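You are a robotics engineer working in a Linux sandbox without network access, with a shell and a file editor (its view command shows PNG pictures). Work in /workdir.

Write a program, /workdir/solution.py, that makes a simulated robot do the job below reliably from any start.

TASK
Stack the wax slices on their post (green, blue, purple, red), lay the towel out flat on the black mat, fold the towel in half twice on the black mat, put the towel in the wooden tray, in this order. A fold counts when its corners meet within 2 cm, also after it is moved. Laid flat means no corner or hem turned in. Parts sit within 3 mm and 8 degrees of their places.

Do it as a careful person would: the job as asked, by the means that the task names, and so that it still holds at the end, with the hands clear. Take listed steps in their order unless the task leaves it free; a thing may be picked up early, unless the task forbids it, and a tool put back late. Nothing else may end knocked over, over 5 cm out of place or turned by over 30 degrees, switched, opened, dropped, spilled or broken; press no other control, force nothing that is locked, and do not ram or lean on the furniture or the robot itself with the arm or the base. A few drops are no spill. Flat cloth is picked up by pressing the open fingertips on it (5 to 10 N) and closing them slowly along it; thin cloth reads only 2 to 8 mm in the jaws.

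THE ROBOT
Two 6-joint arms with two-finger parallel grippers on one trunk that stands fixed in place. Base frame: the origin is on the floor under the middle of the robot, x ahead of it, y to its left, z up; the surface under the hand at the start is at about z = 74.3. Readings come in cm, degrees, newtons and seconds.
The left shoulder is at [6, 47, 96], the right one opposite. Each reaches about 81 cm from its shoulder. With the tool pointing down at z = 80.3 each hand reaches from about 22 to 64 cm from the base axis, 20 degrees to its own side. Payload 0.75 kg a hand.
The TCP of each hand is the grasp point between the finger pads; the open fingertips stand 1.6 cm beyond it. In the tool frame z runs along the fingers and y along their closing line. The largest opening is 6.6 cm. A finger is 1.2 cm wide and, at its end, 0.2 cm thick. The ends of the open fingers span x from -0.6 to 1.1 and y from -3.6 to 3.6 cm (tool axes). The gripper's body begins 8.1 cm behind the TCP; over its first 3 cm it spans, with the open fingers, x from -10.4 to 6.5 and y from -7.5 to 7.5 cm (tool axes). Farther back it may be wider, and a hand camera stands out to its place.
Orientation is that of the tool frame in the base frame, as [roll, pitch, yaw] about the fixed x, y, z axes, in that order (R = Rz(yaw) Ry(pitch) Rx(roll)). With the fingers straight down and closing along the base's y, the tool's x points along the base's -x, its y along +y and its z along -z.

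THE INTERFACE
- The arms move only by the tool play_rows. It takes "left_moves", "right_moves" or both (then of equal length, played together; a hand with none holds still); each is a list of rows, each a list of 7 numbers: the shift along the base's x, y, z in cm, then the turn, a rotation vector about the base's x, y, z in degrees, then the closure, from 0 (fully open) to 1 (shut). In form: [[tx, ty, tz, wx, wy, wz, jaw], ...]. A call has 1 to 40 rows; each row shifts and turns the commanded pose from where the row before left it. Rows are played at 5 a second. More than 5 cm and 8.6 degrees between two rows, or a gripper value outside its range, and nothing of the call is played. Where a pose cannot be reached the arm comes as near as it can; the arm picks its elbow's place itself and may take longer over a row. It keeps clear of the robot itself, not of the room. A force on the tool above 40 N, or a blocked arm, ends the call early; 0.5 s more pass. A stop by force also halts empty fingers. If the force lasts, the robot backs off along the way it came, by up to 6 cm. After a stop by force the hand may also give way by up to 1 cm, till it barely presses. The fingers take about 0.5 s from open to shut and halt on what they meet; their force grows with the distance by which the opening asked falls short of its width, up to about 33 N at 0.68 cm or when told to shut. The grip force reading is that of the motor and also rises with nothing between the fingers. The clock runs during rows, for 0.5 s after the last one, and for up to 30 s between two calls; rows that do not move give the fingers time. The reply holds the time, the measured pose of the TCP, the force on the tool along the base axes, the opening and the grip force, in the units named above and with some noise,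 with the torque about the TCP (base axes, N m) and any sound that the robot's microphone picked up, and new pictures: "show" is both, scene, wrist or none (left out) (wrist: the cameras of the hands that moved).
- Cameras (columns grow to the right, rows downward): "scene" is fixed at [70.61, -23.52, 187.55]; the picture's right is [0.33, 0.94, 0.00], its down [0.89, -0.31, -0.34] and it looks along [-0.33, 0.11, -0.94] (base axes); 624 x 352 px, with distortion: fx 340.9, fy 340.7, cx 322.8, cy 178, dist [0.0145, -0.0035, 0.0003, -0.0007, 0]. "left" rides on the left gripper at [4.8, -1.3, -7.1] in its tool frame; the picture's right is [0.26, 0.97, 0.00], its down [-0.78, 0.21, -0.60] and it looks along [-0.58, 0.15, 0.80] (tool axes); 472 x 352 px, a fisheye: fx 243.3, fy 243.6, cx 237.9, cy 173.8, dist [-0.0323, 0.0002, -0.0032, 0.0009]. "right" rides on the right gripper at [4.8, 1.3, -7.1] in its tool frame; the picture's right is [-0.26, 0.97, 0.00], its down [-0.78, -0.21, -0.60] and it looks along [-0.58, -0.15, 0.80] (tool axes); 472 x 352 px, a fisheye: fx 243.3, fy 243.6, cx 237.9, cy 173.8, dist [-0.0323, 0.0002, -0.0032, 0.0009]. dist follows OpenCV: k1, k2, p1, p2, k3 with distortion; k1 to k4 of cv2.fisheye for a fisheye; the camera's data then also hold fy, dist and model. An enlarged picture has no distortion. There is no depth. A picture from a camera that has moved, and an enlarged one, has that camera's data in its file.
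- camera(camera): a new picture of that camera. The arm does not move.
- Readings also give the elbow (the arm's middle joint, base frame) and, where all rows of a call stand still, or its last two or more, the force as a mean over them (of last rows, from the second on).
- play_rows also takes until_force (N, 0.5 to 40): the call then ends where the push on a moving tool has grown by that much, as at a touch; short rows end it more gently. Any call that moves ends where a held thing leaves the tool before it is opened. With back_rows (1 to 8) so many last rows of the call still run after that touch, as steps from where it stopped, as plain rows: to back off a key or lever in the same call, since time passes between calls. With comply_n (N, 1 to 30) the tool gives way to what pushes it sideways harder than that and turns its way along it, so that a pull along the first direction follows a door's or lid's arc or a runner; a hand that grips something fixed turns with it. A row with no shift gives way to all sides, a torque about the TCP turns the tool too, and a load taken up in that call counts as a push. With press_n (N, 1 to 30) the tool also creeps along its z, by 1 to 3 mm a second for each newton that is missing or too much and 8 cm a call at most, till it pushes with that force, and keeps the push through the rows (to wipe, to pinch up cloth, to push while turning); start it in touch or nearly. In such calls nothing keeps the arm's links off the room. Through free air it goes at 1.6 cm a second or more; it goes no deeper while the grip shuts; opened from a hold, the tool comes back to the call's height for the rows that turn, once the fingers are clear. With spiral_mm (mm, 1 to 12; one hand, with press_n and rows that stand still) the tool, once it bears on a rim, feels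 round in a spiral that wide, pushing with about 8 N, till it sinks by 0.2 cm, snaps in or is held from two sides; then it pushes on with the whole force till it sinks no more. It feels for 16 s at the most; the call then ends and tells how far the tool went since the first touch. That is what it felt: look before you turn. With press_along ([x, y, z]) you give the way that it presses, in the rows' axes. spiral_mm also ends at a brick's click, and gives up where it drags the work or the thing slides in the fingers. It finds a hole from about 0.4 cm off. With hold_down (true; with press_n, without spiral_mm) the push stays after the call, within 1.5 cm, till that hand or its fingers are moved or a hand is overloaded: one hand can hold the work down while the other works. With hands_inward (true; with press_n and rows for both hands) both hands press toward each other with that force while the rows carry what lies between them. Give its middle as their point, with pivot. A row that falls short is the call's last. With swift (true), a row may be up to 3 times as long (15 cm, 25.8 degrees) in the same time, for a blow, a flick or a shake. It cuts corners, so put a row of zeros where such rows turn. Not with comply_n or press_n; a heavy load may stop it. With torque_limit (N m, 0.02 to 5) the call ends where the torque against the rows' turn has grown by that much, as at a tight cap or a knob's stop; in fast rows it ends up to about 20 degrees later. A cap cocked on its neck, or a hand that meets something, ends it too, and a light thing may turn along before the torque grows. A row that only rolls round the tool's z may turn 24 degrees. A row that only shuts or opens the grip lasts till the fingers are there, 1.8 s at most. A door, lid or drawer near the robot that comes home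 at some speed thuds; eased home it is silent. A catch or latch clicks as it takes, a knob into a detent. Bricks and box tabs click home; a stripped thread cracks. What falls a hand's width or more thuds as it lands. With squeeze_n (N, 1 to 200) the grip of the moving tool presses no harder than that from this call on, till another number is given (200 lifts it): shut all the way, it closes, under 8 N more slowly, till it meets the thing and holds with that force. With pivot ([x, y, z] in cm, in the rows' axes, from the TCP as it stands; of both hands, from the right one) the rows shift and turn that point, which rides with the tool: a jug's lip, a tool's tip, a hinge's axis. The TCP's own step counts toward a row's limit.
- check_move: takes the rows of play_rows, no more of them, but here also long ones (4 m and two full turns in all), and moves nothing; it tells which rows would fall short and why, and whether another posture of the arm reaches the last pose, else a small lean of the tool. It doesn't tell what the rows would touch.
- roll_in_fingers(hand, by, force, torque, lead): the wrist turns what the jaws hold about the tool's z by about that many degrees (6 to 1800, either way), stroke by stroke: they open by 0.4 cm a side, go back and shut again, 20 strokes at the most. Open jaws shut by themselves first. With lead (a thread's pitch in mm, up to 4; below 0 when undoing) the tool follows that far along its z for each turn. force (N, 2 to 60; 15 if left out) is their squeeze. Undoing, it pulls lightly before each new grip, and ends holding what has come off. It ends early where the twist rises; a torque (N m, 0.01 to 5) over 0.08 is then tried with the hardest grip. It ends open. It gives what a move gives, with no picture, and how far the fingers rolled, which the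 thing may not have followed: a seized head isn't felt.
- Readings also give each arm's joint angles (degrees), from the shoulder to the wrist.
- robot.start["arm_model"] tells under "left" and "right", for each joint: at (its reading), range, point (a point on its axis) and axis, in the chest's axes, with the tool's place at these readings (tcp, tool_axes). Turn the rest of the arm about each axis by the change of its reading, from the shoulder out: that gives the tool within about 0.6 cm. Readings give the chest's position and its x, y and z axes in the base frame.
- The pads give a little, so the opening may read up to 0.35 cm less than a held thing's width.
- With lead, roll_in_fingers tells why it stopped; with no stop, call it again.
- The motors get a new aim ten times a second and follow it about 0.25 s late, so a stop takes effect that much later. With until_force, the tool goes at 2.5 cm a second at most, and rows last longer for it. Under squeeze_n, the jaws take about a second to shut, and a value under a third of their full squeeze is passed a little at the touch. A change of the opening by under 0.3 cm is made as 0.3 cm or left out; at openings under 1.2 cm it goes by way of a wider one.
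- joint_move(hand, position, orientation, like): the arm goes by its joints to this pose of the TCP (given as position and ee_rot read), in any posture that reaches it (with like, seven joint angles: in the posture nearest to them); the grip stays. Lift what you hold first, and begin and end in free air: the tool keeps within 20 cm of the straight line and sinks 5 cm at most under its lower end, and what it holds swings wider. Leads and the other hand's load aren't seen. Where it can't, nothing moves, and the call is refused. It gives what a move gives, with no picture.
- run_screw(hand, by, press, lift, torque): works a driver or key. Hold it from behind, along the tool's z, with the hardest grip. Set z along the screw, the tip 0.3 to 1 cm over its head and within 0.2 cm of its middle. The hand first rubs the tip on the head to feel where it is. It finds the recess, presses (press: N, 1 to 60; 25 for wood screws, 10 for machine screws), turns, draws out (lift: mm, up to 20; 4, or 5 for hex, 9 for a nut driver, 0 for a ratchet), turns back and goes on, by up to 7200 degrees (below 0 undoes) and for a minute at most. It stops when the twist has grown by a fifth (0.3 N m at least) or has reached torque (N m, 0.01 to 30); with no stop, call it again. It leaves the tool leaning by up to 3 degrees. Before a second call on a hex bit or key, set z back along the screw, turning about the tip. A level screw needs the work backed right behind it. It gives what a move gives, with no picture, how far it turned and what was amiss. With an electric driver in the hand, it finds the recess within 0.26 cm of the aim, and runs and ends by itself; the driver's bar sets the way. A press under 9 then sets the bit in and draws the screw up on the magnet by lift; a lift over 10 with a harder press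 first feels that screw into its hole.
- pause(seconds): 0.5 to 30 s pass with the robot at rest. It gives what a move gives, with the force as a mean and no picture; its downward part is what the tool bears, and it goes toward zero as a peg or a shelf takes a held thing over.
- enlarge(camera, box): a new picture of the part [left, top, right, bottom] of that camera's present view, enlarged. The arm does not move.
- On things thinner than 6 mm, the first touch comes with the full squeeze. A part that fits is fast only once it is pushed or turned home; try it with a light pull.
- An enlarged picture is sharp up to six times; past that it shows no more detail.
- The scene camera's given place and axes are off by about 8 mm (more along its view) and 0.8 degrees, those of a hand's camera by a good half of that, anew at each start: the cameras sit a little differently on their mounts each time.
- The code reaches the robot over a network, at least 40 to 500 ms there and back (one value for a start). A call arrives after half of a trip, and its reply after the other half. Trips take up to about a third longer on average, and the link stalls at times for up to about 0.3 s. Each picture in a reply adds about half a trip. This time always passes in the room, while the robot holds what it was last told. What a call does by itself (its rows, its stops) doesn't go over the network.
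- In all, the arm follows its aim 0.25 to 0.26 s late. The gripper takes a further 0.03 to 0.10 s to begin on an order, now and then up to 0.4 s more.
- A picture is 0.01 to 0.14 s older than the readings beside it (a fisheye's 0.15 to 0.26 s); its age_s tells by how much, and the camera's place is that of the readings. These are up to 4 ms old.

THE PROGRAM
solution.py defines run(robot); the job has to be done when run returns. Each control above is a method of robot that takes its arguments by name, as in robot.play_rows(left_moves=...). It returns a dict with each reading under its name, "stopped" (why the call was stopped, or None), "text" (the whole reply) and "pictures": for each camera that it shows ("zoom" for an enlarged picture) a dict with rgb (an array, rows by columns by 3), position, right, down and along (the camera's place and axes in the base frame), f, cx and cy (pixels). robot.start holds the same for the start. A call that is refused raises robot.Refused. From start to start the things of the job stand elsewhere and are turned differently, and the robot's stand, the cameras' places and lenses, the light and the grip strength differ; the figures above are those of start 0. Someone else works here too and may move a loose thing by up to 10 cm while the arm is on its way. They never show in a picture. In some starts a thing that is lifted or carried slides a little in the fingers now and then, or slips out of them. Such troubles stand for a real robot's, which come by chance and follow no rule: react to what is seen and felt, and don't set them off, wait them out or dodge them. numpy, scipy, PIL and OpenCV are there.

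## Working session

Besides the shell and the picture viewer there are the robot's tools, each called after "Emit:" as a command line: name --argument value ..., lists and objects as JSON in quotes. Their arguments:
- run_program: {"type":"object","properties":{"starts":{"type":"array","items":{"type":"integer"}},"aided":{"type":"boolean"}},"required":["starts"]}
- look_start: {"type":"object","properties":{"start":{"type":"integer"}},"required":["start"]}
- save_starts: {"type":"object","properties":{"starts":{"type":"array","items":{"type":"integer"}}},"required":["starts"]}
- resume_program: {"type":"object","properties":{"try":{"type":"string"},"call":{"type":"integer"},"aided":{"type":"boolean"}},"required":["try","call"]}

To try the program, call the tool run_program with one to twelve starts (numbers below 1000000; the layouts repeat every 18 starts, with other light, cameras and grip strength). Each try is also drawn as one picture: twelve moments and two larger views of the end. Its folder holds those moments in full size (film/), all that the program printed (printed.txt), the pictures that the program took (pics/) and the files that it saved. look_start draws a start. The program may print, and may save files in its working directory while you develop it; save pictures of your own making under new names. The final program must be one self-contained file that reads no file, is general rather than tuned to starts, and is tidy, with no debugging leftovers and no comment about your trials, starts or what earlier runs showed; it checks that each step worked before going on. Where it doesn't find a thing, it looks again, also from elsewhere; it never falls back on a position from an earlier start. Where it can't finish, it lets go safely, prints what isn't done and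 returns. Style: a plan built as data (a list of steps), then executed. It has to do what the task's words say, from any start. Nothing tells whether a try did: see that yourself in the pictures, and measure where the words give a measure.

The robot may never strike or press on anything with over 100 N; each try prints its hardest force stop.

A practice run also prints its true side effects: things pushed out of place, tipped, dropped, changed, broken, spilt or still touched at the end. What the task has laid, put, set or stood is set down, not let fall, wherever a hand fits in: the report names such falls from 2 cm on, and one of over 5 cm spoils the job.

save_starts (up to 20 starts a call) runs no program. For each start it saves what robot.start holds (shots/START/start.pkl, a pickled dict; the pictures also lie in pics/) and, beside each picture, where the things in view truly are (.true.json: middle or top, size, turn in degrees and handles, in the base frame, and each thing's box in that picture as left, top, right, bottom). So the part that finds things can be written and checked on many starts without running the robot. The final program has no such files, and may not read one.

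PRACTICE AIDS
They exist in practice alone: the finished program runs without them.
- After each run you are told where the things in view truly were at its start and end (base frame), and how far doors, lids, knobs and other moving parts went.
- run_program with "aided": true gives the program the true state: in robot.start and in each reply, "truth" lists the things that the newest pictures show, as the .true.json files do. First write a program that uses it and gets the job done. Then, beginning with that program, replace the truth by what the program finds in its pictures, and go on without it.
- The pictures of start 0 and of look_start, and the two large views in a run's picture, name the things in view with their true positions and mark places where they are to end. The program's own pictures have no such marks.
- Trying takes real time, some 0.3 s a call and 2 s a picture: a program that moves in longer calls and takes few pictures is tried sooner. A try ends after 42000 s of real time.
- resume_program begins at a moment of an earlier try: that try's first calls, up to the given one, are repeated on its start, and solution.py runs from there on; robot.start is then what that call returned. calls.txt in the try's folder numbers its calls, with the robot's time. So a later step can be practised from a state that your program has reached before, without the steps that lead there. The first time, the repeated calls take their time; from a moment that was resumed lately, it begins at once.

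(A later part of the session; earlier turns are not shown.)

```bash
cd /workdir && cat src/c_calib.py src/e_outline.py
```

```text
# ---------------------------------------------------------------- the mat and the calibration on it

MAT_TOP = 74.3
TABLE_TOP = 74.0
MAT_SIZE = (44.0, 45.0)
FINGER_APEXES = np.array([[0.5, -3.35, 0.0], [0.5, 3.35, 0.0]])     # from FINGERTIPS, jaws open


class Failure(Exception):
    """A step cannot be finished."""


def brightness(rgb):
    return rgb.astype(np.float32).mean(-1)


def find_mat(view):
    """The dark rectangle of the mat's size that has bright table along all its edges, or None."""
    cell, band = 0.5, 1.5
    top = TopView(view, (0, -70), (110, 70), MAT_TOP, cell)
    shade = np.log(brightness(top.rgb) + 10)
    grid = np.stack(np.meshgrid(*[np.arange(-70, 71) * cell] * 2, indexing="ij"), -1)
    best, mat = 0.25, None
    for yaw in range(-42, 45, 3):
        shape = Rectangle((0, 0), MAT_SIZE, yaw)
        away, local = shape.outside(grid), shape.local(grid) / MAT_SIZE
        contrasts = []
        for normal in ([1, 0], [-1, 0], [0, 1], [0, -1]):
            edge = (local @ normal >= np.abs(local).max(-1)) & (np.abs(away) < band)
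            outer, inner = edge & (away > 0), edge & (away <= 0)
            kernel = np.float32(outer / outer.sum() - inner / inner.sum())
            contrasts.append(np.minimum(cv2.filter2D(shade, -1, kernel), 0.8))
        score = (np.mean(contrasts, 0) + np.sort(contrasts, 0)[1]) / 2
        if score.max() > best:
            best, mat = score.max(), Rectangle(top.xy.reshape(-1, 2)[score.argmax()], MAT_SIZE, yaw)
    return mat


def align_with_mat(view, mat, reaches, doubt):
    """The change of a camera's pose that lays the mat's edges onto its picture, or None."""
    grey = brightness(view.rgb)
    spots = np.linspace(0.03, 0.97, 60)[:, None]
    ends = list(zip(mat.corners, np.roll(mat.corners, -1, 0)))
    points = np.array([at_height(p, MAT_TOP) for a, b in ends for p in a + spots * (b - a)])
    along = np.repeat([at_height(unit(b - a), 0) for a, b in ends], len(spots), 0)
    inside = [[at_height(mat.point((x, y)), MAT_TOP) for x in range(-15, 16, 2)] for y in range(-15, 16, 2)]
    black = max(np.percentile(sample(grey, view.project(inside)), 75), 5)
    change = np.zeros(6)
    for reach in reaches:
        now = view.moved(change)
        pixels = now.project(points)
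        normal = (now.project(points + 0.1 * along) - pixels)[:, ::-1] * [-1, 1]
        normal /= np.maximum(np.linalg.norm(normal, axis=1, keepdims=True), 1e-9)
        steps = np.arange(-reach, reach + 0.1, 0.25)

        def shade(offset):
            return sample(grey, pixels[:, None] + (steps + offset)[:, None] * normal[:, None]) / black

        is_edge = (np.abs(shade(-2.5) - 1) < 0.35) & (np.abs(shade(-6) - 1) < 0.35) & (shade(2.5) > 1.45)
        rise = (shade(0.75) - shade(-0.75)) * is_edge
        good = rise.max(1) > 0.15
        found = (pixels + steps[rise.argmax(1), None] * normal)[good]

        def misfit(x):
            return np.r_[((view.moved(x).project(points[good]) - found) * normal[good]).sum(1),
                         0.4 * x / np.repeat(doubt, 3)]

        change = least_squares(misfit, change, loss="cauchy", f_scale=max(reach / 10, 0.4)).x
    fitting = np.flatnonzero(good)[np.abs(misfit(change)[:-6]) < 0.7]
    return change if np.sort(np.bincount(fitting // len(spots), minlength=4))[1] >= 12 else None


def camera_error_from_fingers(view, pose):
    """How far a hand's camera sits off its given place, from the open fingertips seen against the mat."""
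    apexes = pose.place + FINGER_APEXES @ pose.axes.T
    grey = cv2.GaussianBlur(brightness(view.rgb), (0, 0), 0.8)
    window = np.stack(np.meshgrid(np.arange(-40, 40, 0.25), np.arange(-45, 55, 0.25)), -1)
    found = []
    for pixel in view.project(apexes):
        patch = sample(grey, pixel + window)
        blobs, _ = ndimage.label(patch < 0.72 * np.median(patch[:160]))
        from_below = np.bincount(blobs[-20:].ravel(), minlength=2)[1:]
        finger = (pixel + window)[blobs == from_below.argmax() + 1]
        if from_below.max() == 0:
            return None
        found.append(finger[finger[:, 1] <= finger[:, 1].min() + 0.5].mean(0) - [0, 1])
    fit = least_squares(lambda x: (view.project(apexes - pose.axes @ x) - found).ravel(), np.zeros(3))
    return fit.x if np.abs(fit.fun).max() < 1.5 and length(fit.x) < 2.2 else None


def fit_joint_errors(mat, sightings):
    """Sets the arms' joint errors from (arm, reading, pose seen) triples; returns the mat as they see it."""
    arms = list(dict.fromkeys(arm for arm, _, _ in sightings))

    def misfit(x):
        shift, spin, errors = at_height(x, 0), x[2] * UP, x[3:].reshape(-1, 6)
        rows = [x[:3] / [1.5, 1.5, 0.7], (errors / [1.0, 0.7, 1.0, 3.0, 2.0, 2.5]).ravel()]
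        for arm, reading, seen in sightings:
            lever = seen.place - at_height(mat.middle, 0)
            error = seen.change_from(reading) + np.r_[shift + np.cross(np.radians(spin), lever), spin]
            rows.append((arm.jacobian(reading) @ errors[arms.index(arm)] - error) / np.repeat([0.3, 0.6], 3))
        return np.concatenate(rows)

    x = least_squares(misfit, np.zeros(3 + 6 * len(arms)), loss="soft_l1", f_scale=2.0).x
    for arm, errors in zip(arms, x[3:].reshape(-1, 6)):
        arm.joint_errors = errors
    return Rectangle(mat.middle + x[:2], MAT_SIZE, mat.yaw + x[2])


def rest_pose(arm):
    """Beside the table's near edge, out of the scene camera's way."""
    return arm.reaching(arm.shoulder + [23, 14 if arm.side > 0 else 5, 4], FULL_OPENING)


def calibrate(rig):
    """Finds the mat, and on it the errors of the cameras and the joints."""
    rig.follow({arm: [rest_pose(arm)] for arm in rig.arms})
    scene = rig.look()
    mat = find_mat(scene)
    if mat is None:
        raise Failure("the black mat is not to be seen")
    sightings = []
    for arm in rig.arms:
        out = heading(arm.outward(mat.middle))
        shots = []
        for back, height, lean, swing in ((12, 25, 0, 0), (9, 20, 20, 15), (17, 15, 0, -10), (19, 24, 0, 10)):
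            place = at_height(mat.middle - back * out, MAT_TOP + height)
            paths = {other: [rest_pose(other)] for other in rig.arms}
            paths[arm] = [arm.reaching(place, FULL_OPENING, bearing(out) + swing, lean)]
            rig.follow({a: [p[0].but(shift=2 * UP), p[0], p[0], p[0]] for a, p in paths.items()})
            shots.append((rig.look(arm), arm.reading))
        errors = [e for e in (camera_error_from_fingers(*shot) for shot in shots) if e is not None]
        if errors:
            arm.camera_error = np.median(errors, 0)
        for view, reading in shots:
            view = arm.camera_at(view, reading)
            change = align_with_mat(view, mat, (40, 25, 12, 5, 3), (1.5, 6.0))
            if change is not None:
                view = view.moved(change)
                seen = arm.reading_at(view)
                sightings.append((arm, reading, seen.but(shift=-seen.axes @ arm.camera_error)))
    rig.mat = fit_joint_errors(mat, sightings)
    change = align_with_mat(scene, rig.mat, (12, 5, 3), (0.7, 0.5))
    if change is not None:
        rig.scene_error = change


# ---------------------------------------------------------------- seeing the towel and the tray

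TOWEL_LENGTH, TOWEL_WIDTH = 36.0, 28.0
CLOTH_TOP = MAT_TOP + 0.4
TRAY_FLOOR, TRAY_RIM = 74.5, 76.4


def yellowness(rgb):
    """About 0.5 on the towel, 0.3 on wood and 0 on what is grey."""
    red, green, blue = cv2.split(cv2.GaussianBlur(rgb.astype(np.float32), (0, 0), 0.8))
    return (np.minimum(red, green) - blue) / (np.maximum(red, green) + 4)


def largest_outline(top, mask, side=4.8):
    """The outline, as base x and y, of the largest patch of a top view's mask, or None."""
    mask = cv2.morphologyEx(np.uint8(mask), cv2.MORPH_OPEN, np.ones((3, 3), np.uint8))
    contours, _ = cv2.findContours(mask, cv2.RETR_EXTERNAL, cv2.CHAIN_APPROX_NONE)
    contour = max(contours, key=cv2.contourArea, default=None)
    if contour is None or cv2.contourArea(contour) * top.cell ** 2 < 15:
        return None
    return Outline(top.low + top.cell * contour[:, 0, ::-1], side)


def fit_line(points):
    """Middle, direction and scatter of points along a line."""
    middle = points.mean(0)
    _, spread, (along, _) = np.linalg.svd(points - middle, full_matrices=False)
    return middle, along * math.copysign(1, along @ (points[-1] - points[0])), spread[1] / len(points) ** 0.5


class Corner:
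    """A tip of an outline; neatness is near 1 where it is sharp and square, with straight sides."""

    def __init__(self, sides):
        self.place = sides[0][0]
        lines = [fit_line(side[4:]) for side in sides]
        self.edges = [along for _, along, _ in lines]
        self.inward = unit(sum(self.edges))
        self.angle = math.degrees(math.acos(np.clip(self.edges[0] @ self.edges[1], -1, 1)))
        self.neatness = 0.0
        if 50 < self.angle < 130:
            reach = np.linalg.solve(np.column_stack(self.edges) * [1, -1], lines[1][0] - lines[0][0])
            meeting = lines[0][0] + reach[0] * self.edges[0]
            blunt = np.linalg.norm(np.vstack(sides) - meeting, axis=1).min()
            self.neatness = math.exp(-((self.angle - 87) / 18) ** 2 - (blunt / 0.9) ** 2
                                     - (max(scatter for _, _, scatter in lines) / 0.22) ** 2)
            if blunt < 0.6:
                self.place = meeting


class Outline:
    """A closed outline on a level plane, with its tips and the smallest rectangle round it."""

    STEP = 0.15

    def __init__(self, points, side):
        points = ndimage.gaussian_filter1d(points, 1.0, axis=0, mode="wrap")
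        run = np.r_[0, np.cumsum(np.linalg.norm(np.diff(points, axis=0), axis=1))]
        self.points = np.column_stack([np.interp(np.arange(0, run[-1], self.STEP), run, c) for c in points.T])
        self.area = cv2.contourArea(np.float32(self.points))
        middle, size, yaw = cv2.minAreaRect(np.float32(self.points))
        self.box = Rectangle(middle, sorted(size)[::-1], wrap(yaw + 90 * (size[1] > size[0]), 180))
        ahead, behind = (np.roll(self.points, n, 0) - self.points for n in (-14, 14))
        bend = wrap(np.degrees(np.arctan2(*ahead.T) - np.arctan2(*-behind.T)))
        bend *= np.sign(bend.sum())
        tips = np.flatnonzero((bend > 30) & (bend == ndimage.maximum_filter1d(bend, 31, mode="wrap")))
        steps = np.arange(round(side / self.STEP))
        self.corners = [Corner([self.points.take(i + way * steps, 0, mode="wrap") for way in (-1, 1)]) for i in tips]

    def depth(self, point):
        """How far a point lies inside the outline."""
        return cv2.pointPolygonTest(np.float32(self.points), tuple(map(float, point)), True)

    def corner_like(self, tip, inward, within):
        """The place of the nearest corner to `tip` that points the same way, or None."""
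        places = [c.place for c in self.corners if length(c.place - tip) < within and c.inward @ inward > 0.75]
        return min(places, key=lambda place: length(place - tip), default=None)

    def edge_like(self, spot, inward, within):
        """Where a line through `spot` enters the outline, or None if that is not near the spot."""
        along, across = ((self.points - spot) @ [[inward[0], -inward[1]], [inward[1], inward[0]]]).T
        depths = along[(np.abs(across) < 0.6) & (np.abs(along) < within)]
        return spot + np.percentile(depths, 25) * inward if depths.size else None


def towel_in(view, low, high, z, cell=0.15, side=4.8):
    top = TopView(view, low, high, z, cell)
    return largest_outline(top, (sample(yellowness(view.rgb), top.pixels) > 0.385) & (top.rgb[..., 0] > 70), side)


def tray_in(view, mat):
    top = TopView(view, mat.middle + [-40, -68], mat.middle + [35, -10], TRAY_RIM, 0.25)
    shade = sample(yellowness(view.rgb), top.pixels)
    towel = ndimage.binary_dilation(shade > 0.385, iterations=3)
    return largest_outline(top, (shade > 0.22) & ~towel & top.seen)
```

```bash
cd /workdir && cat dev/e10.py dev/dbg.py dev/build.sh dev/mock.py dev/resume.py dev/mkresume.py dev/sum.py dev/show2.py dev/lib.py
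```

```text
def stacks():
    c=np.array(TRUTH['towel']['own_corners']); return c
def inspect(rig,spots):
    for swing,lean,d in ((-28,20,30),(28,20,30)):
        rig.follow({a:[a.viewing(at_height(p,75.3),d,swing,lean)]*3 for a,p in spots.items()},step=4.5)
        for a,p in spots.items(): rig.look(a,at=[at_height(p[:2]+[i,j],z) for i in (-6,6) for j in (-6,6) for z in (74.3,77)])
def cloth(rig):
    towel=lay_flat(rig)
    c=stacks(); order=np.argsort(c[:,0]); A,D=sorted(order[:2],key=lambda j:-c[j,1]); B,C=sorted(order[2:],key=lambda j:-c[j,1])
    print('ABCD',A,B,C,D)
    for step in (first_fold,second_fold,put_in_tray):
        print('STEP',step.__name__)
        for _ in range(3):
            if step(rig,towel): break
            let_go(rig); towel=look_at_mat(rig)
        else: return
        park(rig); towel=look_at_mat(rig) if step!=put_in_tray else rig.look(); c=stacks()
        print('OFFSETS',step.__name__,'B-A',c[B]-c[A],'C-D',c[C]-c[D],'D-A',c[D]-c[A],'max %.1f'%max(length((p-q)[:2]) for p in c for q in c))
        inspect(rig,{rig.left:c[A],rig.right:c[D]} if step==first_fold else {(rig.left if c[A,1]>0 else rig.right):c[A]})
        park(rig)
def run(robot):
    robot=Spy(robot); rig=Rig(robot)
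    calibrate(rig); print('mat')
    rig.obstacles['post']=np.array([at_height(TRUTH['stepped ring post']['centre'],z) for z in (76,78,80,82,83.5)])
    try: cloth(rig)
    except Failure as f: builtins.print(f); return


import time, builtins, pickle
np.set_printoptions(precision=2, suppress=True, linewidth=200)
_log=open('log.txt','w'); _t0=time.time(); _rec=open('rec.pkl','wb'); _n=[0]; TRUTH={}
def print(*a,**k):
    builtins.print(*a,**k,file=_log,flush=True)
class Spy:
    def __init__(s,robot): s._r=robot; s.start=robot.start; s.Refused=robot.Refused; s.calls=0; s.note(robot.start)
    def note(s,r):
        rings=[o for o in r.get('truth') or [] if 'slice' in o['name']]
        if rings: TRUTH['rings']=rings
        for o in r.get('truth') or []: TRUTH[o['name']]=o
    def __getattr__(s,name):
        def call(**k):
            r=getattr(s._r,name)(**k); s.calls+=1; s.note(r); return r
        return call
_play=Rig.play
def play(self,commands,**o):
    before={a.name:(a.command.__dict__,a.reading.__dict__) for a in commands}
    s=_play(self,commands,**o); r=self.reply
    extra=[l for l in r['text'].split('\n') if not l.startswith(('left_','right_','chest','time_s','left joints','right joints','stops so far'))]
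    for a,p in commands.items():
        print(f"  #{self.robot.calls} t={r['time_s']} rt={time.time()-_t0:.0f} {a.name[0]} n={len(p)} at {a.pose.place} f={a.pose.facing:.0f} l={math.degrees(math.acos(min(1,-a.pose.axes[2,2]))):.0f} err {a.reading.change_from(p[-1])} F {a.force} op {a.reading.opening} gf {r[a.name+'_gripper_force']}",o or '',extra or '')
        pickle.dump(dict(kind='move',arm=a.name,before=before[a.name],cmds=[q.__dict__ for q in p],read=a.reading.__dict__,opts=o,stopped=s['stopped'],force=a.force,q=r[a.name+'_joint angles']),_rec)
    save_state(self)
    return s
_st=open('state.pkl','wb')
def save_state(rig):
    if not _st.tell():
        s=dict(rig.robot.start); s['pictures']={k:dict(p,rgb=np.zeros(np.shape(p['rgb']),np.uint8)) for k,p in s['pictures'].items()}; pickle.dump(s,_st)
    m=getattr(rig,'mat',None)
    pickle.dump(dict(call=rig.robot.calls,scene_error=rig.scene_error,mat=m and (m.middle,m.yaw),extra=getattr(rig,'extra',None),
        arms={a.name:dict(joint_errors=a.joint_errors,camera_error=a.camera_error,command=a.command.__dict__) for a in rig.arms}),_st); _st.flush()
Rig.play=play
_look=Rig.look
def look(self,arm=None,at=None):
    v=_look(self,arm,at); _n[0]+=1
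    d=dict(v.__dict__); d['rgb']=cv2.imencode('.png',v.rgb[...,::-1])[1]
    t=TRUTH.get('towel',{})
    print(f"  #{self.robot.calls} view {_n[0]}",arm.name if arm else 'scene',t.get('own_corners',''),t.get('lies_open',''),t.get('top_z',''))
    import inspect
    pickle.dump(dict(kind='view',n=_n[0],arm=arm and arm.name,view=d,pose=arm and arm.pose.__dict__,truth=copy.deepcopy(TRUTH),by=[f.function for f in inspect.stack(0)[1:4]]),_rec); _rec.flush()
    return v
Rig.look=look
#!/bin/bash
cd /workdir; cat src/*.py dev/dbg.py dev/keys.py "$@" > solution.py; python3 -m py_compile solution.py; date
# kinematic dry run of solution.py: checks code paths, row limits and reach
import sys,os,pickle,json,numpy as np,cv2
os.makedirs('/tmp/mock',exist_ok=True); os.chdir('/tmp/mock'); sys.path.insert(0,'/workdir')
import solution as S
from scipy.spatial.transform import Rotation as R
class Robot:
    class Refused(Exception): pass
    def __init__(s,n):
        s.start=pickle.load(open(f'/workdir/shots/{n}/start.pkl','rb')); s.T=json.load(open(f'/workdir/shots/{n}/pics/000_scene.true.json'))['things']
        s.start['truth']=s.T; s.r=dict(s.start); s.mat=S.Rectangle([o for o in s.T if o['name']=='black mat'][0]['top'],(44,45),0); s.state=0; s.n=n; s.told=set()
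        s.arms={a:S.Arm(a,s.start) for a in ('left','right')}
    def towel(s):
        n=s.mat.middle[0]-22;y=np.clip(-10,s.mat.middle[1]-2.2,s.mat.middle[1]+2.2); Q=lambda x,dy,a,b:S.Rectangle((n+x,y+dy),(a,b),0).corners
        return [S.Rectangle(s.mat.middle+[10,38],(19,19),5).corners,[[n+10,y-12],[n+16,y-10],[n+22,y+15],[n+9,y-5]],[[n+28,y-20],[n+28,y+20],[n+7,y+5]],Q(16,0,28,35.5),Q(9,0,14,35.5),Q(9,-8,14,35.5),Q(9,0,14,18)][min(s.state,6)]
    def play_rows(s,**k):
        s.r['stopped']=None
        for i in range(40):
            for a,row in [(a,k[a+'_moves'][i]) for a in ('left','right') if len(k.get(a+'_moves',[]))>i]:
                assert np.linalg.norm(row[:3])<=5*(3 if k.get('swift') else 1) and np.linalg.norm(row[3:6])<=8.6*(3 if k.get('swift') else 1),row
                if k.get('until_force') and np.linalg.norm(np.subtract(s.r['left_position'],s.r['right_position']))>33: s.r['stopped']='touch'; break
                s.r[a+'_position']=np.add(s.r[a+'_position'],row[:3]); s.r[a+'_ee_rot']=(R.from_rotvec(row[3:6],degrees=True)*R.from_euler('xyz',s.r[a+'_ee_rot'],degrees=True)).as_euler('xyz',degrees=True)
                o=max(6.6*(1-row[6]),.4)
                if o==.4<s.r[a+'_opening'] and (a=='right' or s.state==0): s.state+=1
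                if o>.4==s.r[a+'_opening'] and s.state==5: s.state+=1
                s.r[a+'_opening']=o; A=s.arms[a]; A.update(s.r); p=A.reading
                if (A.spare_reach(p)<0 or abs(S.wrap(p.facing-A.outward(p.place)))>168) and (s.state,a) not in s.told: s.told.add((s.state,a)); print('REACH',s.n,s.state,a,p.place,round(p.facing),round(A.spare_reach(p),1))
        s.r['time_s']=round(s.r['time_s']+.8+.2*len(k.get('left_moves') or k['right_moves']),1)
        return dict(s.r)
    def camera(s,camera,box=None):
        p=dict(s.start['pictures'][camera])
        if camera!='scene':
            A=s.arms[camera]; v=A.camera_at(S.View(p),A.reading); p.update(position=v.position,right=v.axes[:,0],down=v.axes[:,1],along=v.axes[:,2])
        if box:
            h,w=p['rgb'].shape[:2]; z=min(w/(box[2]-box[0]),h/(box[3]-box[1])); p.update(f=p['f']*z,fy=p['f']*z,cx=w/2+z*(p['cx']-(box[0]+box[2])/2),cy=h/2+z*(p['cy']-(box[1]+box[3])/2))
        v=S.View(p); im=np.full_like(p['rgb'],150); t=[o for o in s.T if 'tray' in o['name']][0]
        for P,c,z in ((s.mat.corners,(50,50,50),74.3),(S.Rectangle(t['top'],(25,21),t['yaw']+90).corners,(180,140,88),76.4),(s.towel(),(200,160,55),74.7)):
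            cv2.fillPoly(im,[np.int32(v.project([S.at_height(q,z) for q in P])*16)],c,cv2.LINE_AA,4)
        c=np.array([S.at_height(q,74.6) for q in s.towel()]); c=c[[0,0,3,3]] if s.state>3 else c
        p['rgb']=im; return dict(pictures={'zoom' if box else camera:p},truth=[dict(name='towel',own_corners=c.round(1).tolist())])
    enlarge=camera
for n in map(int,sys.argv[1:]):
    r=Robot(n)
    def cal(rig): rig.mat=r.mat; rig.follow({a:[S.rest_pose(a)] for a in rig.arms})
    S.calibrate=cal; S.run(r); print(n,'done',r.state,r.r['time_s'])

_START={'stopped': None, 'text': 'time_s: 0.0\nleft_position: [38.45, 27.92, 107.63]\nleft_ee_rot: [179.4, -1.0, 179.8]\nleft_wrist_force: [-0.3, 0.3, -1.0]\nleft_torque: [-0.02, -0.01, -0.03]\nleft_opening: 6.6\nleft_gripper_force: 0.1\nleft_joint angles: [30.5, 4.2, 0.0, 81.8, 0.0, 95.2, 30.3]\nleft_elbow: [13.0, 42.9, 125.49]\nright_position: [28.31, -5.55, 107.31]\nright_ee_rot: [-178.9, -0.6, -179.7]\nright_wrist_force: [-0.1, -0.8, 0.3]\nright_torque: [0.03, 0.0, -0.01]\nright_opening: 6.6\nright_gripper_force: 0.1\nright_joint angles: [61.7, 25.5, 0.0, 51.6, 0.1, 104.3, 61.3]\nright_elbow: [14.7, -30.89, 120.49]\nchest position: [-0.02, 0.01, 96.02]\nchest axes: [[1.0, 0.0, 0.0], [0.0, 1.0, 0.0], [0.0, 0.0, 1.0]]', 'time_s': 0.0, 'left_position': [38.45, 27.92, 107.63], 'left_ee_rot': [179.4, -1.0, 179.8], 'left_wrist_force': [-0.3, 0.3, -1.0], 'left_torque': [-0.02, -0.01, -0.03], 'left_opening': 6.6, 'left_gripper_force': 0.1, 'left_joint angles': [30.5, 4.2, 0.0, 81.8, 0.0, 95.2, 30.3], 'left_elbow': [13.0, 42.9, 125.49], 'right_position': [28.31, -5.55, 107.31], 'right_ee_rot': [-178.9, -0.6, -179.7], 'right_wrist_force': [-0.1, -0.8, 0.3], 'right_torque': [0.03, 0.0, -0.01], 'right_opening': 6.6, 'right_gripper_force':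 0.1, 'right_joint angles': [61.7, 25.5, 0.0, 51.6, 0.1, 104.3, 61.3], 'right_elbow': [14.7, -30.89, 120.49], 'chest position': [-0.02, 0.01, 96.02], 'chest axes': [[1.0, 0.0, 0.0], [0.0, 1.0, 0.0], [0.0, 0.0, 1.0]], 'pictures': {'scene': {'position': ('na', [72.47, -18.41, 185.35]), 'right': ('na', [0.1248, 0.9922, 0.0]), 'down': ('na', [0.9357, -0.1177, -0.3326]), 'along': ('na', [-0.33, 0.0415, -0.9431]), 'f': 395.7, 'cx': 322.8, 'cy': 178.0, 'fy': 395.4, 'dist': ('na', [0.0145, -0.0035, 0.0003, -0.0007, 0.0]), 'model': 'radial', 'age_s': 0.076, 'rgb': ('nd', (352, 624, 3))}, 'right': {'position': ('na', [23.58, -4.24, 114.48]), 'right': ('na', [0.2503, 0.968, -0.0199]), 'down': ('na', [0.7821, -0.1901, 0.5935]), 'along': ('na', [0.5707, -0.1641, -0.8046]), 'f': 243.3, 'cx': 237.9, 'cy': 173.8, 'fy': 243.6, 'dist': ('na', [-0.0323, 0.0002, -0.0032, 0.0009]), 'model': 'fisheye', 'age_s': 0.208, 'rgb': ('nd', (352, 472, 3))}, 'left': {'position': ('na', [33.72, 26.51, 114.77]), 'right': ('na', [-0.2529, 0.9674, 0.0151]), 'down': ('na', [0.7851, 0.1961, 0.5875]), 'along': ('na', [0.5654, 0.1605, -0.8091]), 'f': 243.3, 'cx': 237.9, 'cy': 173.8, 'fy': 243.6, 'dist': ('na', [-0.0323, 0.0002, -0.0032, 0.0009]), 'model': 'fisheye', 'age_s': 0.212, 'rgb': ('nd', (352, 472, 3))}}, 'arm_model': {'left': {'at': [30.47, 4.16, 0.01, 81.84, 0.01, 95.18, 30.26], 'range': [[-175.0, 175.0], [-104.0, 70.0], [0.0, 0.0], [2.0, 178.0], [-175.0, 175.0], [-105.0, 126.0], [-175.0, 175.0]], 'point': [[6.0, 47.0, -4.8], [6.0, 47.0, 0.0], [6.0, 47.0, 0.0], [12.99, 42.89, 29.49], [30.19, 32.77, 30.89], [38.79, 27.71, 31.58], [38.6, 27.82, 21.11]], 'axis': [[0.0, 0.0, -1.0], [0.5071, 0.8619, 0.0], [0.0, 0.0, 0.0], [0.5071, 0.8619, 0.0], [-0.8598, 0.5059, -0.0698], [0.5071, 0.8619, -0.0001], [0.0178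, -0.0104, 0.9998]], 'slides': [False, False, False, False, False, False, False], 'tcp': [38.44, 27.92, 11.61], 'tool_axes': [[-0.9999, 0.0028, 0.017], [0.0029, 0.9999, 0.0103], [-0.017, 0.0104, -0.9998]]}, 'right': {'at': [61.71, 25.45, 0.0, 51.58, 0.07, 104.26, 61.34], 'range': [[-175.0, 175.0], [-104.0, 70.0], [0.0, 0.0], [2.0, 178.0], [-175.0, 175.0], [-105.0, 126.0], [-175.0, 175.0]], 'point': [[6.0, -47.0, -4.8], [6.0, -47.0, 0.0], [6.0, -47.0, 0.0], [14.66, -30.91, 24.53], [23.89, -13.75, 29.02], [28.51, -5.17, 31.26], [28.39, -5.37, 20.79]], 'axis': [[0.0, 0.0, 1.0], [-0.8806, 0.4739, 0.0], [0.0, 0.0, 0.0], [-0.8806, 0.4739, 0.0], [0.4618, 0.8581, 0.2245], [-0.8807, 0.4737, 0.0011], [-0.0117, -0.0193, -0.9997]], 'slides': [False, False, False, False, False, False, False], 'tcp': [28.29, -5.55, 11.3], 'tool_axes': [[-0.9999, -0.0058, 0.011], [-0.006, 0.9998, -0.0192], [-0.0109, -0.0193, -0.9998]]}}}
_STATE={'scene_error': ('na', [-0.59, -0.76, -0.11, 0.14, -0.4, -0.03]), 'mat': [('na', [48.53, -15.42]), -0.5193464784815395], 'arms': {'left': {'joint_errors': ('na', [-0.79, -0.44, -0.06, 0.43, -1.1, 3.27]), 'camera_error': ('na', [-0.09, 0.09, -0.005]), 'command': {'place': ('na', [29.537053982412687, 60.98012848722116, 101.79513687248486]), 'axes': ('na', [[-0.9125596621663722, -0.40842117137025985, -0.020664214559024823], [-0.40803915797332224, 0.9127370241628011, -0.020375727787170478], [0.027182872313623513, -0.01016225855700966, -0.9995788212811442]]), 'opening': 6.6}}, 'right': {'joint_errors': ('na', [-1.53, -0.34, -0.52, 2.34, 2.5, -1.49]), 'camera_error': ('na', [-0.74, -0.28500000000000003, 0.69]), 'command': {'place': ('na', [55.34247406504049, -25.17548354231825, 76.77372605820025]), 'axes': ('na', [[-0.27704453535715473, -0.94290018059731, 0.1848934148592069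], [-0.8339896409297094, 0.33153448677436126, 0.4410738746527558], [-0.47718717947014483, -0.03200208600734523, -0.8782188008921845]]), 'opening': 0.0}}}}
def _un(o):
    if isinstance(o,tuple): return np.zeros(o[1],np.uint8) if o[0]=='nd' else np.array(o[1])
    if isinstance(o,dict): return {k:_un(v) for k,v in o.items()}
    return [_un(v) for v in o] if isinstance(o,list) else o
def resumed(robot):
    now=robot.start; robot=Spy(robot); robot.start=_un(_START); robot.calls=40; rig=Rig(robot); s=_un(_STATE)
    rig.scene_error=s['scene_error']
    for a in rig.arms:
        a.__dict__.update(s['arms'][a.name]); a.command=Pose(**a.command); a.update(now)
    rig.mat=Rectangle(s['mat'][0],MAT_SIZE,s['mat'][1]); rig.extra=s.get('extra')
    return rig
# mkresume.py RUN CALL -> dev/resume.py
from lib import *
import re,base64,zlib
run,call=sys.argv[1],int(sys.argv[2]); run='/workdir/runs/'+run
if os.path.exists(run+'/state.pkl'):
    with open(run+'/state.pkl','rb') as f:
        start=pickle.load(f); state=None
        while True:
            try: s=pickle.load(f)
            except Exception: break
            if s['call']<=call: state=s
else:
    start=pickle.load(open(f"/workdir/shots/{run.split('start')[-1]}/start.pkl",'rb'))
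    for p in start['pictures'].values(): p['rgb']=np.zeros_like(p['rgb'])
    log=open(run+'/log.txt').read(); M=records(run,'move'); calls=[int(c) for c in re.findall(r'#(\d+) t=',log)]
    num=lambda s:np.array([float(x) for x in re.findall(r'-?\d+\.\d*',s)])
    ce=[np.median(num(b).reshape(-1,3),0) for b in re.findall(r'camera errors (\[\[.*?\]\])',log,re.S)]
    m=num(re.search(r'^mat .*',log,re.M)[0])
    state=dict(scene_error=m[5:11],mat=(m[2:4],m[4]),arms={})
    for i,a in enumerate(('left','right')):
        r=[r for r,c in zip(M,calls) if c<=call and r['arm']==a][-1]
        state['arms'][a]=dict(joint_errors=m[11+6*i:17+6*i],camera_error=ce[i],command=r['cmds'][-1])
def plain(o):
    if isinstance(o,np.ndarray): return ('nd',o.shape) if o.size>5000 else ('na',o.tolist())
    if isinstance(o,dict): return {k:plain(v) for k,v in o.items()}
    if isinstance(o,(list,tuple)): return [plain(v) for v in o]
    return o.item() if isinstance(o,np.generic) else o
start.pop('truth',None)
open('/workdir/dev/resume.py','w').write(f'''
_START={plain(start)!r}
_STATE={plain(state)!r}
def _un(o):
    if isinstance(o,tuple): return np.zeros(o[1],np.uint8) if o[0]=='nd' else np.array(o[1])
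    if isinstance(o,dict): return {{k:_un(v) for k,v in o.items()}}
    return [_un(v) for v in o] if isinstance(o,list) else o
def resumed(robot):
    now=robot.start; robot=Spy(robot); robot.start=_un(_START); robot.calls={call}; rig=Rig(robot); s=_un(_STATE)
    rig.scene_error=s['scene_error']
    for a in rig.arms:
        a.__dict__.update(s['arms'][a.name]); a.command=Pose(**a.command); a.update(now)
    rig.mat=Rectangle(s['mat'][0],MAT_SIZE,s['mat'][1]); rig.extra=s.get('extra')
    return rig
''')
from lib import *
import re
for r in runs(sys.argv[1]):
    if len(sys.argv)>2 and r.split('start')[-1] not in sys.argv[2].split(','): continue
    L=open(r+'/log.txt').read().split('\n'); out=[]; pend={}
    for l in L:
        m=re.match(r'  #(\d+) t=\S+ rt=\d+ (\w) .* op (\S+) gf (\S+)',l)
        if m:
            if m[2] in pend: out.append(f"{pend.pop(m[2])}>{m[3]}")
            if 'press_n' in l: pend[m[2]]=f"#{m[1]}{m[2]}:{m[3]}/{float(m[4]):.0f}"
            if 'left the tool' in l and 'press_n' not in l and f'({dict(l="left",r="right")[m[2]]} hand' in l: out.append(f'LOST#{m[1]}{m[2]}')
            if 'out of reach' in l: out.append(f'REACH#{m[1]}')
        elif l.startswith('TAUT'): out.append(f'T{float(l.split()[1]):.0f}')
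        elif l.startswith(('STEP','mat')): out.append('| '+l)
    print(r.split('start')[-1],*out)
from lib import *
# show2.py batch cols width start:a-b start:a,b ...
F=[]; w=int(sys.argv[3])
for t in sys.argv[4:]:
    s,v=t.split(':'); V=records(f'/workdir/runs/{int(sys.argv[1]):03d}_start{s}','view')
    ns=[n for p in v.split(',') for n in range(int(p.split('-')[0]),int(p.split('-')[-1])+1)]
    for x in V:
        if x['n'] in ns: im=x['view'].rgb; k=min(w/im.shape[1],.75*w/im.shape[0]); F.append(tag(cv2.resize(im,None,fx=k,fy=k,interpolation=cv2.INTER_AREA),f"{s}:{x['n']}"))
mont(F,'/workdir/dev/m.png',int(sys.argv[2]))
import glob,pickle,sys,os
for _f in sorted(glob.glob('/workdir/src/*.py')): exec(compile(open(_f).read(),_f,'exec'))
from mont import mont
np.set_printoptions(precision=2,suppress=True,linewidth=170)
def records(run,kind):
    out=[]
    with open(run+'/rec.pkl','rb') as f:
        while True:
            try: r=pickle.load(f)
            except Exception: break
            if r['kind']!=kind: continue
            if kind=='view':
                v=View.__new__(View); v.__dict__=r['view']; v.rgb=np.ascontiguousarray(cv2.imdecode(v.rgb,1)[...,::-1]); r['view']=v
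                if r['pose']: r['pose']=Pose(**r['pose'])
            out.append(r)
    return out
def runs(n): return sorted(glob.glob(f'/workdir/runs/{int(n):03d}_*'),key=lambda s:int(''.join(c for c in s.split('start')[-1].split('_')[0] if c.isdigit()) or 0))
def tag(img,text):
    img=np.ascontiguousarray(img[...,::-1]); cv2.putText(img,text,(3,20),0,.7,(255,0,255),2); return img
```

```bash
cd /workdir && grep -n "FLAT?" runs/013_start7/log.txt | cut -c1-330 | head -8; grep -n -A40 "STEP put_in_tray" runs/013_start11/log.txt | cut -c1-330 | head -60
```

```text
81:FLAT? [36.25 29.  ] 37.86681365966797 620.5136143116347 [(array([ 47.61, -34.7 ]), 0.58), (array([ 56.22, -29.15]), 0.01), (array([58.33,  8.56]), 0.0), (array([ 30.87, -11.9 ]), 0.75)]
114:FLAT? [36.38 29.84] 88.97615814208984 979.8084655480857 [(array([ 28.62, -28.2 ]), 0.7), (array([ 56.88, -27.33]), 0.74), (array([57.01,  7.6 ]), 0.19), (array([29.38,  8.23]), 0.8)]
145:FLAT? [36.27 29.29] -87.87941980361938 890.9089487047818 [(array([ 30.07, -28.1 ]), 0.73), (array([ 58.04, -25.6 ]), 0.63), (array([56.31,  5.15]), 0.41), (array([28.71,  8.38]), 0.63)]
176:FLAT? [35.71 29.92] 89.68895721435547 903.7222590022841 [(array([ 29.56, -28.84]), 0.65), (array([ 57.3 , -25.39]), 0.49), (array([57.12,  5.98]), 0.34), (array([30.77,  7.22]), 0.73)]
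207:FLAT? [35.99 29.09] -89.36301982402802 884.308265129131 [(array([ 30.61, -27.55]), 0.76), (array([ 56.99, -25.58]), 0.27), (array([56.78,  5.25]), 0.38), (array([29.39,  8.74]), 0.56)]
238:FLAT? [35.55 29.85] -90.0 895.1111437527807 [(array([ 30.18, -28.43]), 0.71), (array([ 57.25, -25.69]), 0.44), (array([57.05,  6.18]), 0.17), (array([31.33,  7.5 ]), 0.74)]
269:FLAT? [35.88 29.27] -89.03335589170456 880.7872188153874 [(array([ 30.51, -27.34]), 0.77), (array([ 57.21, -25.37]), 0.27), (array([56.76,  5.01]), 0.38), (array([29.27,  8.92]), 0.56)]
300:FLAT? [35.59 30.41] 88.71026611328125 877.7517615544225 [(array([ 29.14, -28.26]), 0.71), (array([ 56.67, -25.12]), 0.35), (array([57.35,  5.18]), 0.17), (array([31.06,  7.71]), 0.77)]
217:STEP put_in_tray
218-  #143 view 45 scene [[41.4, -0.8, 75.3], [40.0, -0.2, 74.9], [39.8, -2.3, 76.7], [40.5, -1.2, 76.2]] 0.29 78.5
219-TRAY [ 57.19 -40.69] [25.31 21.46] 13.299274444580078
220-  #144 t=274.6 rt=1553 r n=10 at [ 54.14 -41.56 103.26] f=8 l=1 err [-0.09  0.79  0.44  1.01  0.64  0.45] F [-8.2 -0.9 -3.3] op 6.57 gf 0.0  
221-  #145 view 46 right [[41.4, -0.8, 75.3], [40.0, -0.2, 74.9], [39.8, -2.3, 76.7], [40.5, -1.2, 76.2]] 0.29 78.5
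222-TRAY [ 62.94 -30.55] [54.67 28.24] 69.65483856201172
223-  #146 t=277.3 rt=1558 r n=10 at [ 46.65 -20.28  83.7 ] f=-3 l=31 err [ 0.1   0.22  0.62  0.54 -0.38 -0.75] F [2.3 0.1 2.6] op 6.17 gf 0.1  
224-  #147 view 47 right [[41.4, -0.8, 75.3], [40.0, -0.2, 74.9], [39.8, -2.3, 76.7], [40.5, -1.2, 76.2]] 0.29 78.5
225-CORRECT right [ 46.66 -17.82] [ 46.66 -17.84]
226-  #148 t=278.7 rt=1561 r n=4 at [ 46.15 -16.68  77.47] f=-3 l=30 err [-0.57 -0.16 -0.47 -0.32  0.87 -0.22] F [-6.  -3.   3.3] op 6.17 gf 0.2  
227-  #149 t=279.7 rt=1562 r n=2 at [ 46.59 -16.43  76.19] f=-2 l=30 err [-0.12  0.09  0.54  0.01  0.15  0.34] F [-11.   -6.8  12.8] op 6.17 gf 0.3  
228-  #150 t=282.5 rt=1581 r n=11 at [ 47.72 -14.92  75.25] f=-3 l=30 err [ 0.89 -1.06  1.14  0.36 -0.6  -0.56] F [-5.5 -9.4  8.4] op 0.9 gf 25.0 {'press_n': 4, 'press_along': [0, 0, -1], 'squeeze_n': 200} 
229-  #151 t=283.6 rt=1592 r n=3 at [ 46.74 -14.09  78.2 ] f=-2 l=30 err [-0.1  -0.25 -0.39 -0.31  0.73  0.52] F [ 1.8  0.8 -5.2] op 0.88 gf 24.4  
230-HOLD 0 right [0.05 4.09] [1.06 2.92] 0.88
231-  #152 view 48 right [[41.4, -0.8, 75.3], [40.0, -0.2, 74.9], [39.7, -2.2, 76.7], [40.5, -1.1, 76.2]] 0.25 80.6
232-  #153 t=286.9 rt=1622 r n=13 at [ 53.3  -22.04  80.04] f=56 l=31 err [ 0.06  0.64  1.02  1.66  1.44 -0.5 ] F [-13.5  -3.8   0.4] op 0.87 gf 23.8  
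233-  #154 view 49 right [[40.2, -15.6, 75.3], [38.8, -16.1, 74.9], [39.8, -17.7, 76.7], [39.6, -16.3, 76.2]] 0.26 82.4
234-  #155 t=290.2 rt=1659 r n=13 at [ 69.53 -30.04  79.63] f=75 l=28 err [-0.29  0.9   0.63  1.21  2.41  1.57] F [-15.2  -2.1   2.1] op 0.85 gf 23.9  
235-  #156 view 50 right [[54.9, -28.5, 75.8], [53.9, -29.6, 75.7], [55.2, -31.2, 78.5], [54.5, -29.2, 77.5]] 0.24 82.9
236-  #157 t=291.7 rt=1680 r n=4 at [ 70.52 -30.46  77.22] f=73 l=32 err [ 0.7   0.53  1.1   0.97 -2.2   0.35] F [11.   4.2  4.6] op 0.85 gf 23.6  
237-  #158 t=294.6 rt=1700 r n=11 at [ 71.67 -31.74  84.74] f=73 l=32 err [-0.02 -0.03 -1.47 -0.14  0.61  0.58] F [16.5  2.6 -1.2] op 4.63 gf 0.0  
238-  #159 t=297.6 rt=1704 r n=12 at [ 30.19 -42.31 101.3 ] f=14 l=2 err [ 1.21 -0.3   1.32 -1.76 -1.    1.75] F [3.9 2.3 1.5] op 6.59 gf 0.1  
239-  #160 view 51 scene [[55.2, -28.2, 75.3], [54.0, -29.2, 74.8], [55.2, -30.2, 78.3], [54.9, -28.8, 76.7]] 0.27 79.6
240-OFFSETS put_in_tray B-A [1.2 1.  0.5] C-D [-0.3  1.4 -1.6] D-A [ 1.2 -1.   3.5] max 2.0
241-  #161 t=299.7 rt=1708 r n=7 at [ 45.4  -30.29  94.39] f=-8 l=20 err [ 0.26 -0.99  0.44 -2.86  0.73  0.07] F [-4.5 -4.2 -0.3] op 6.59 gf 0.1  
242-  #162 view 52 right [[55.2, -28.2, 75.3], [54.0, -29.2, 74.8], [55.2, -30.2, 78.3], [54.9, -28.8, 76.7]] 0.27 79.6
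243-  #163 t=302.4 rt=1713 r n=10 at [ 49.54 -36.85  94.62] f=49 l=20 err [ 0.41 -0.26  0.64 -0.77 -0.9   0.34] F [-7.2  0.2 -1.2] op 6.59 gf 0.0  
244-  #164 view 53 right [[55.2, -28.2, 75.3], [54.0, -29.2, 74.8], [55.2, -30.2, 78.3], [54.9, -28.8, 76.7]] 0.27 79.6
245-  #165 t=304.4 rt=1717 r n=7 at [ 30.11 -42.41 101.11] f=13 l=2 err [ 1.12 -0.4   1.13 -1.53 -0.72  1.05] F [ 4.9 -0.2  1.8] op 6.59 gf 0.1  
```

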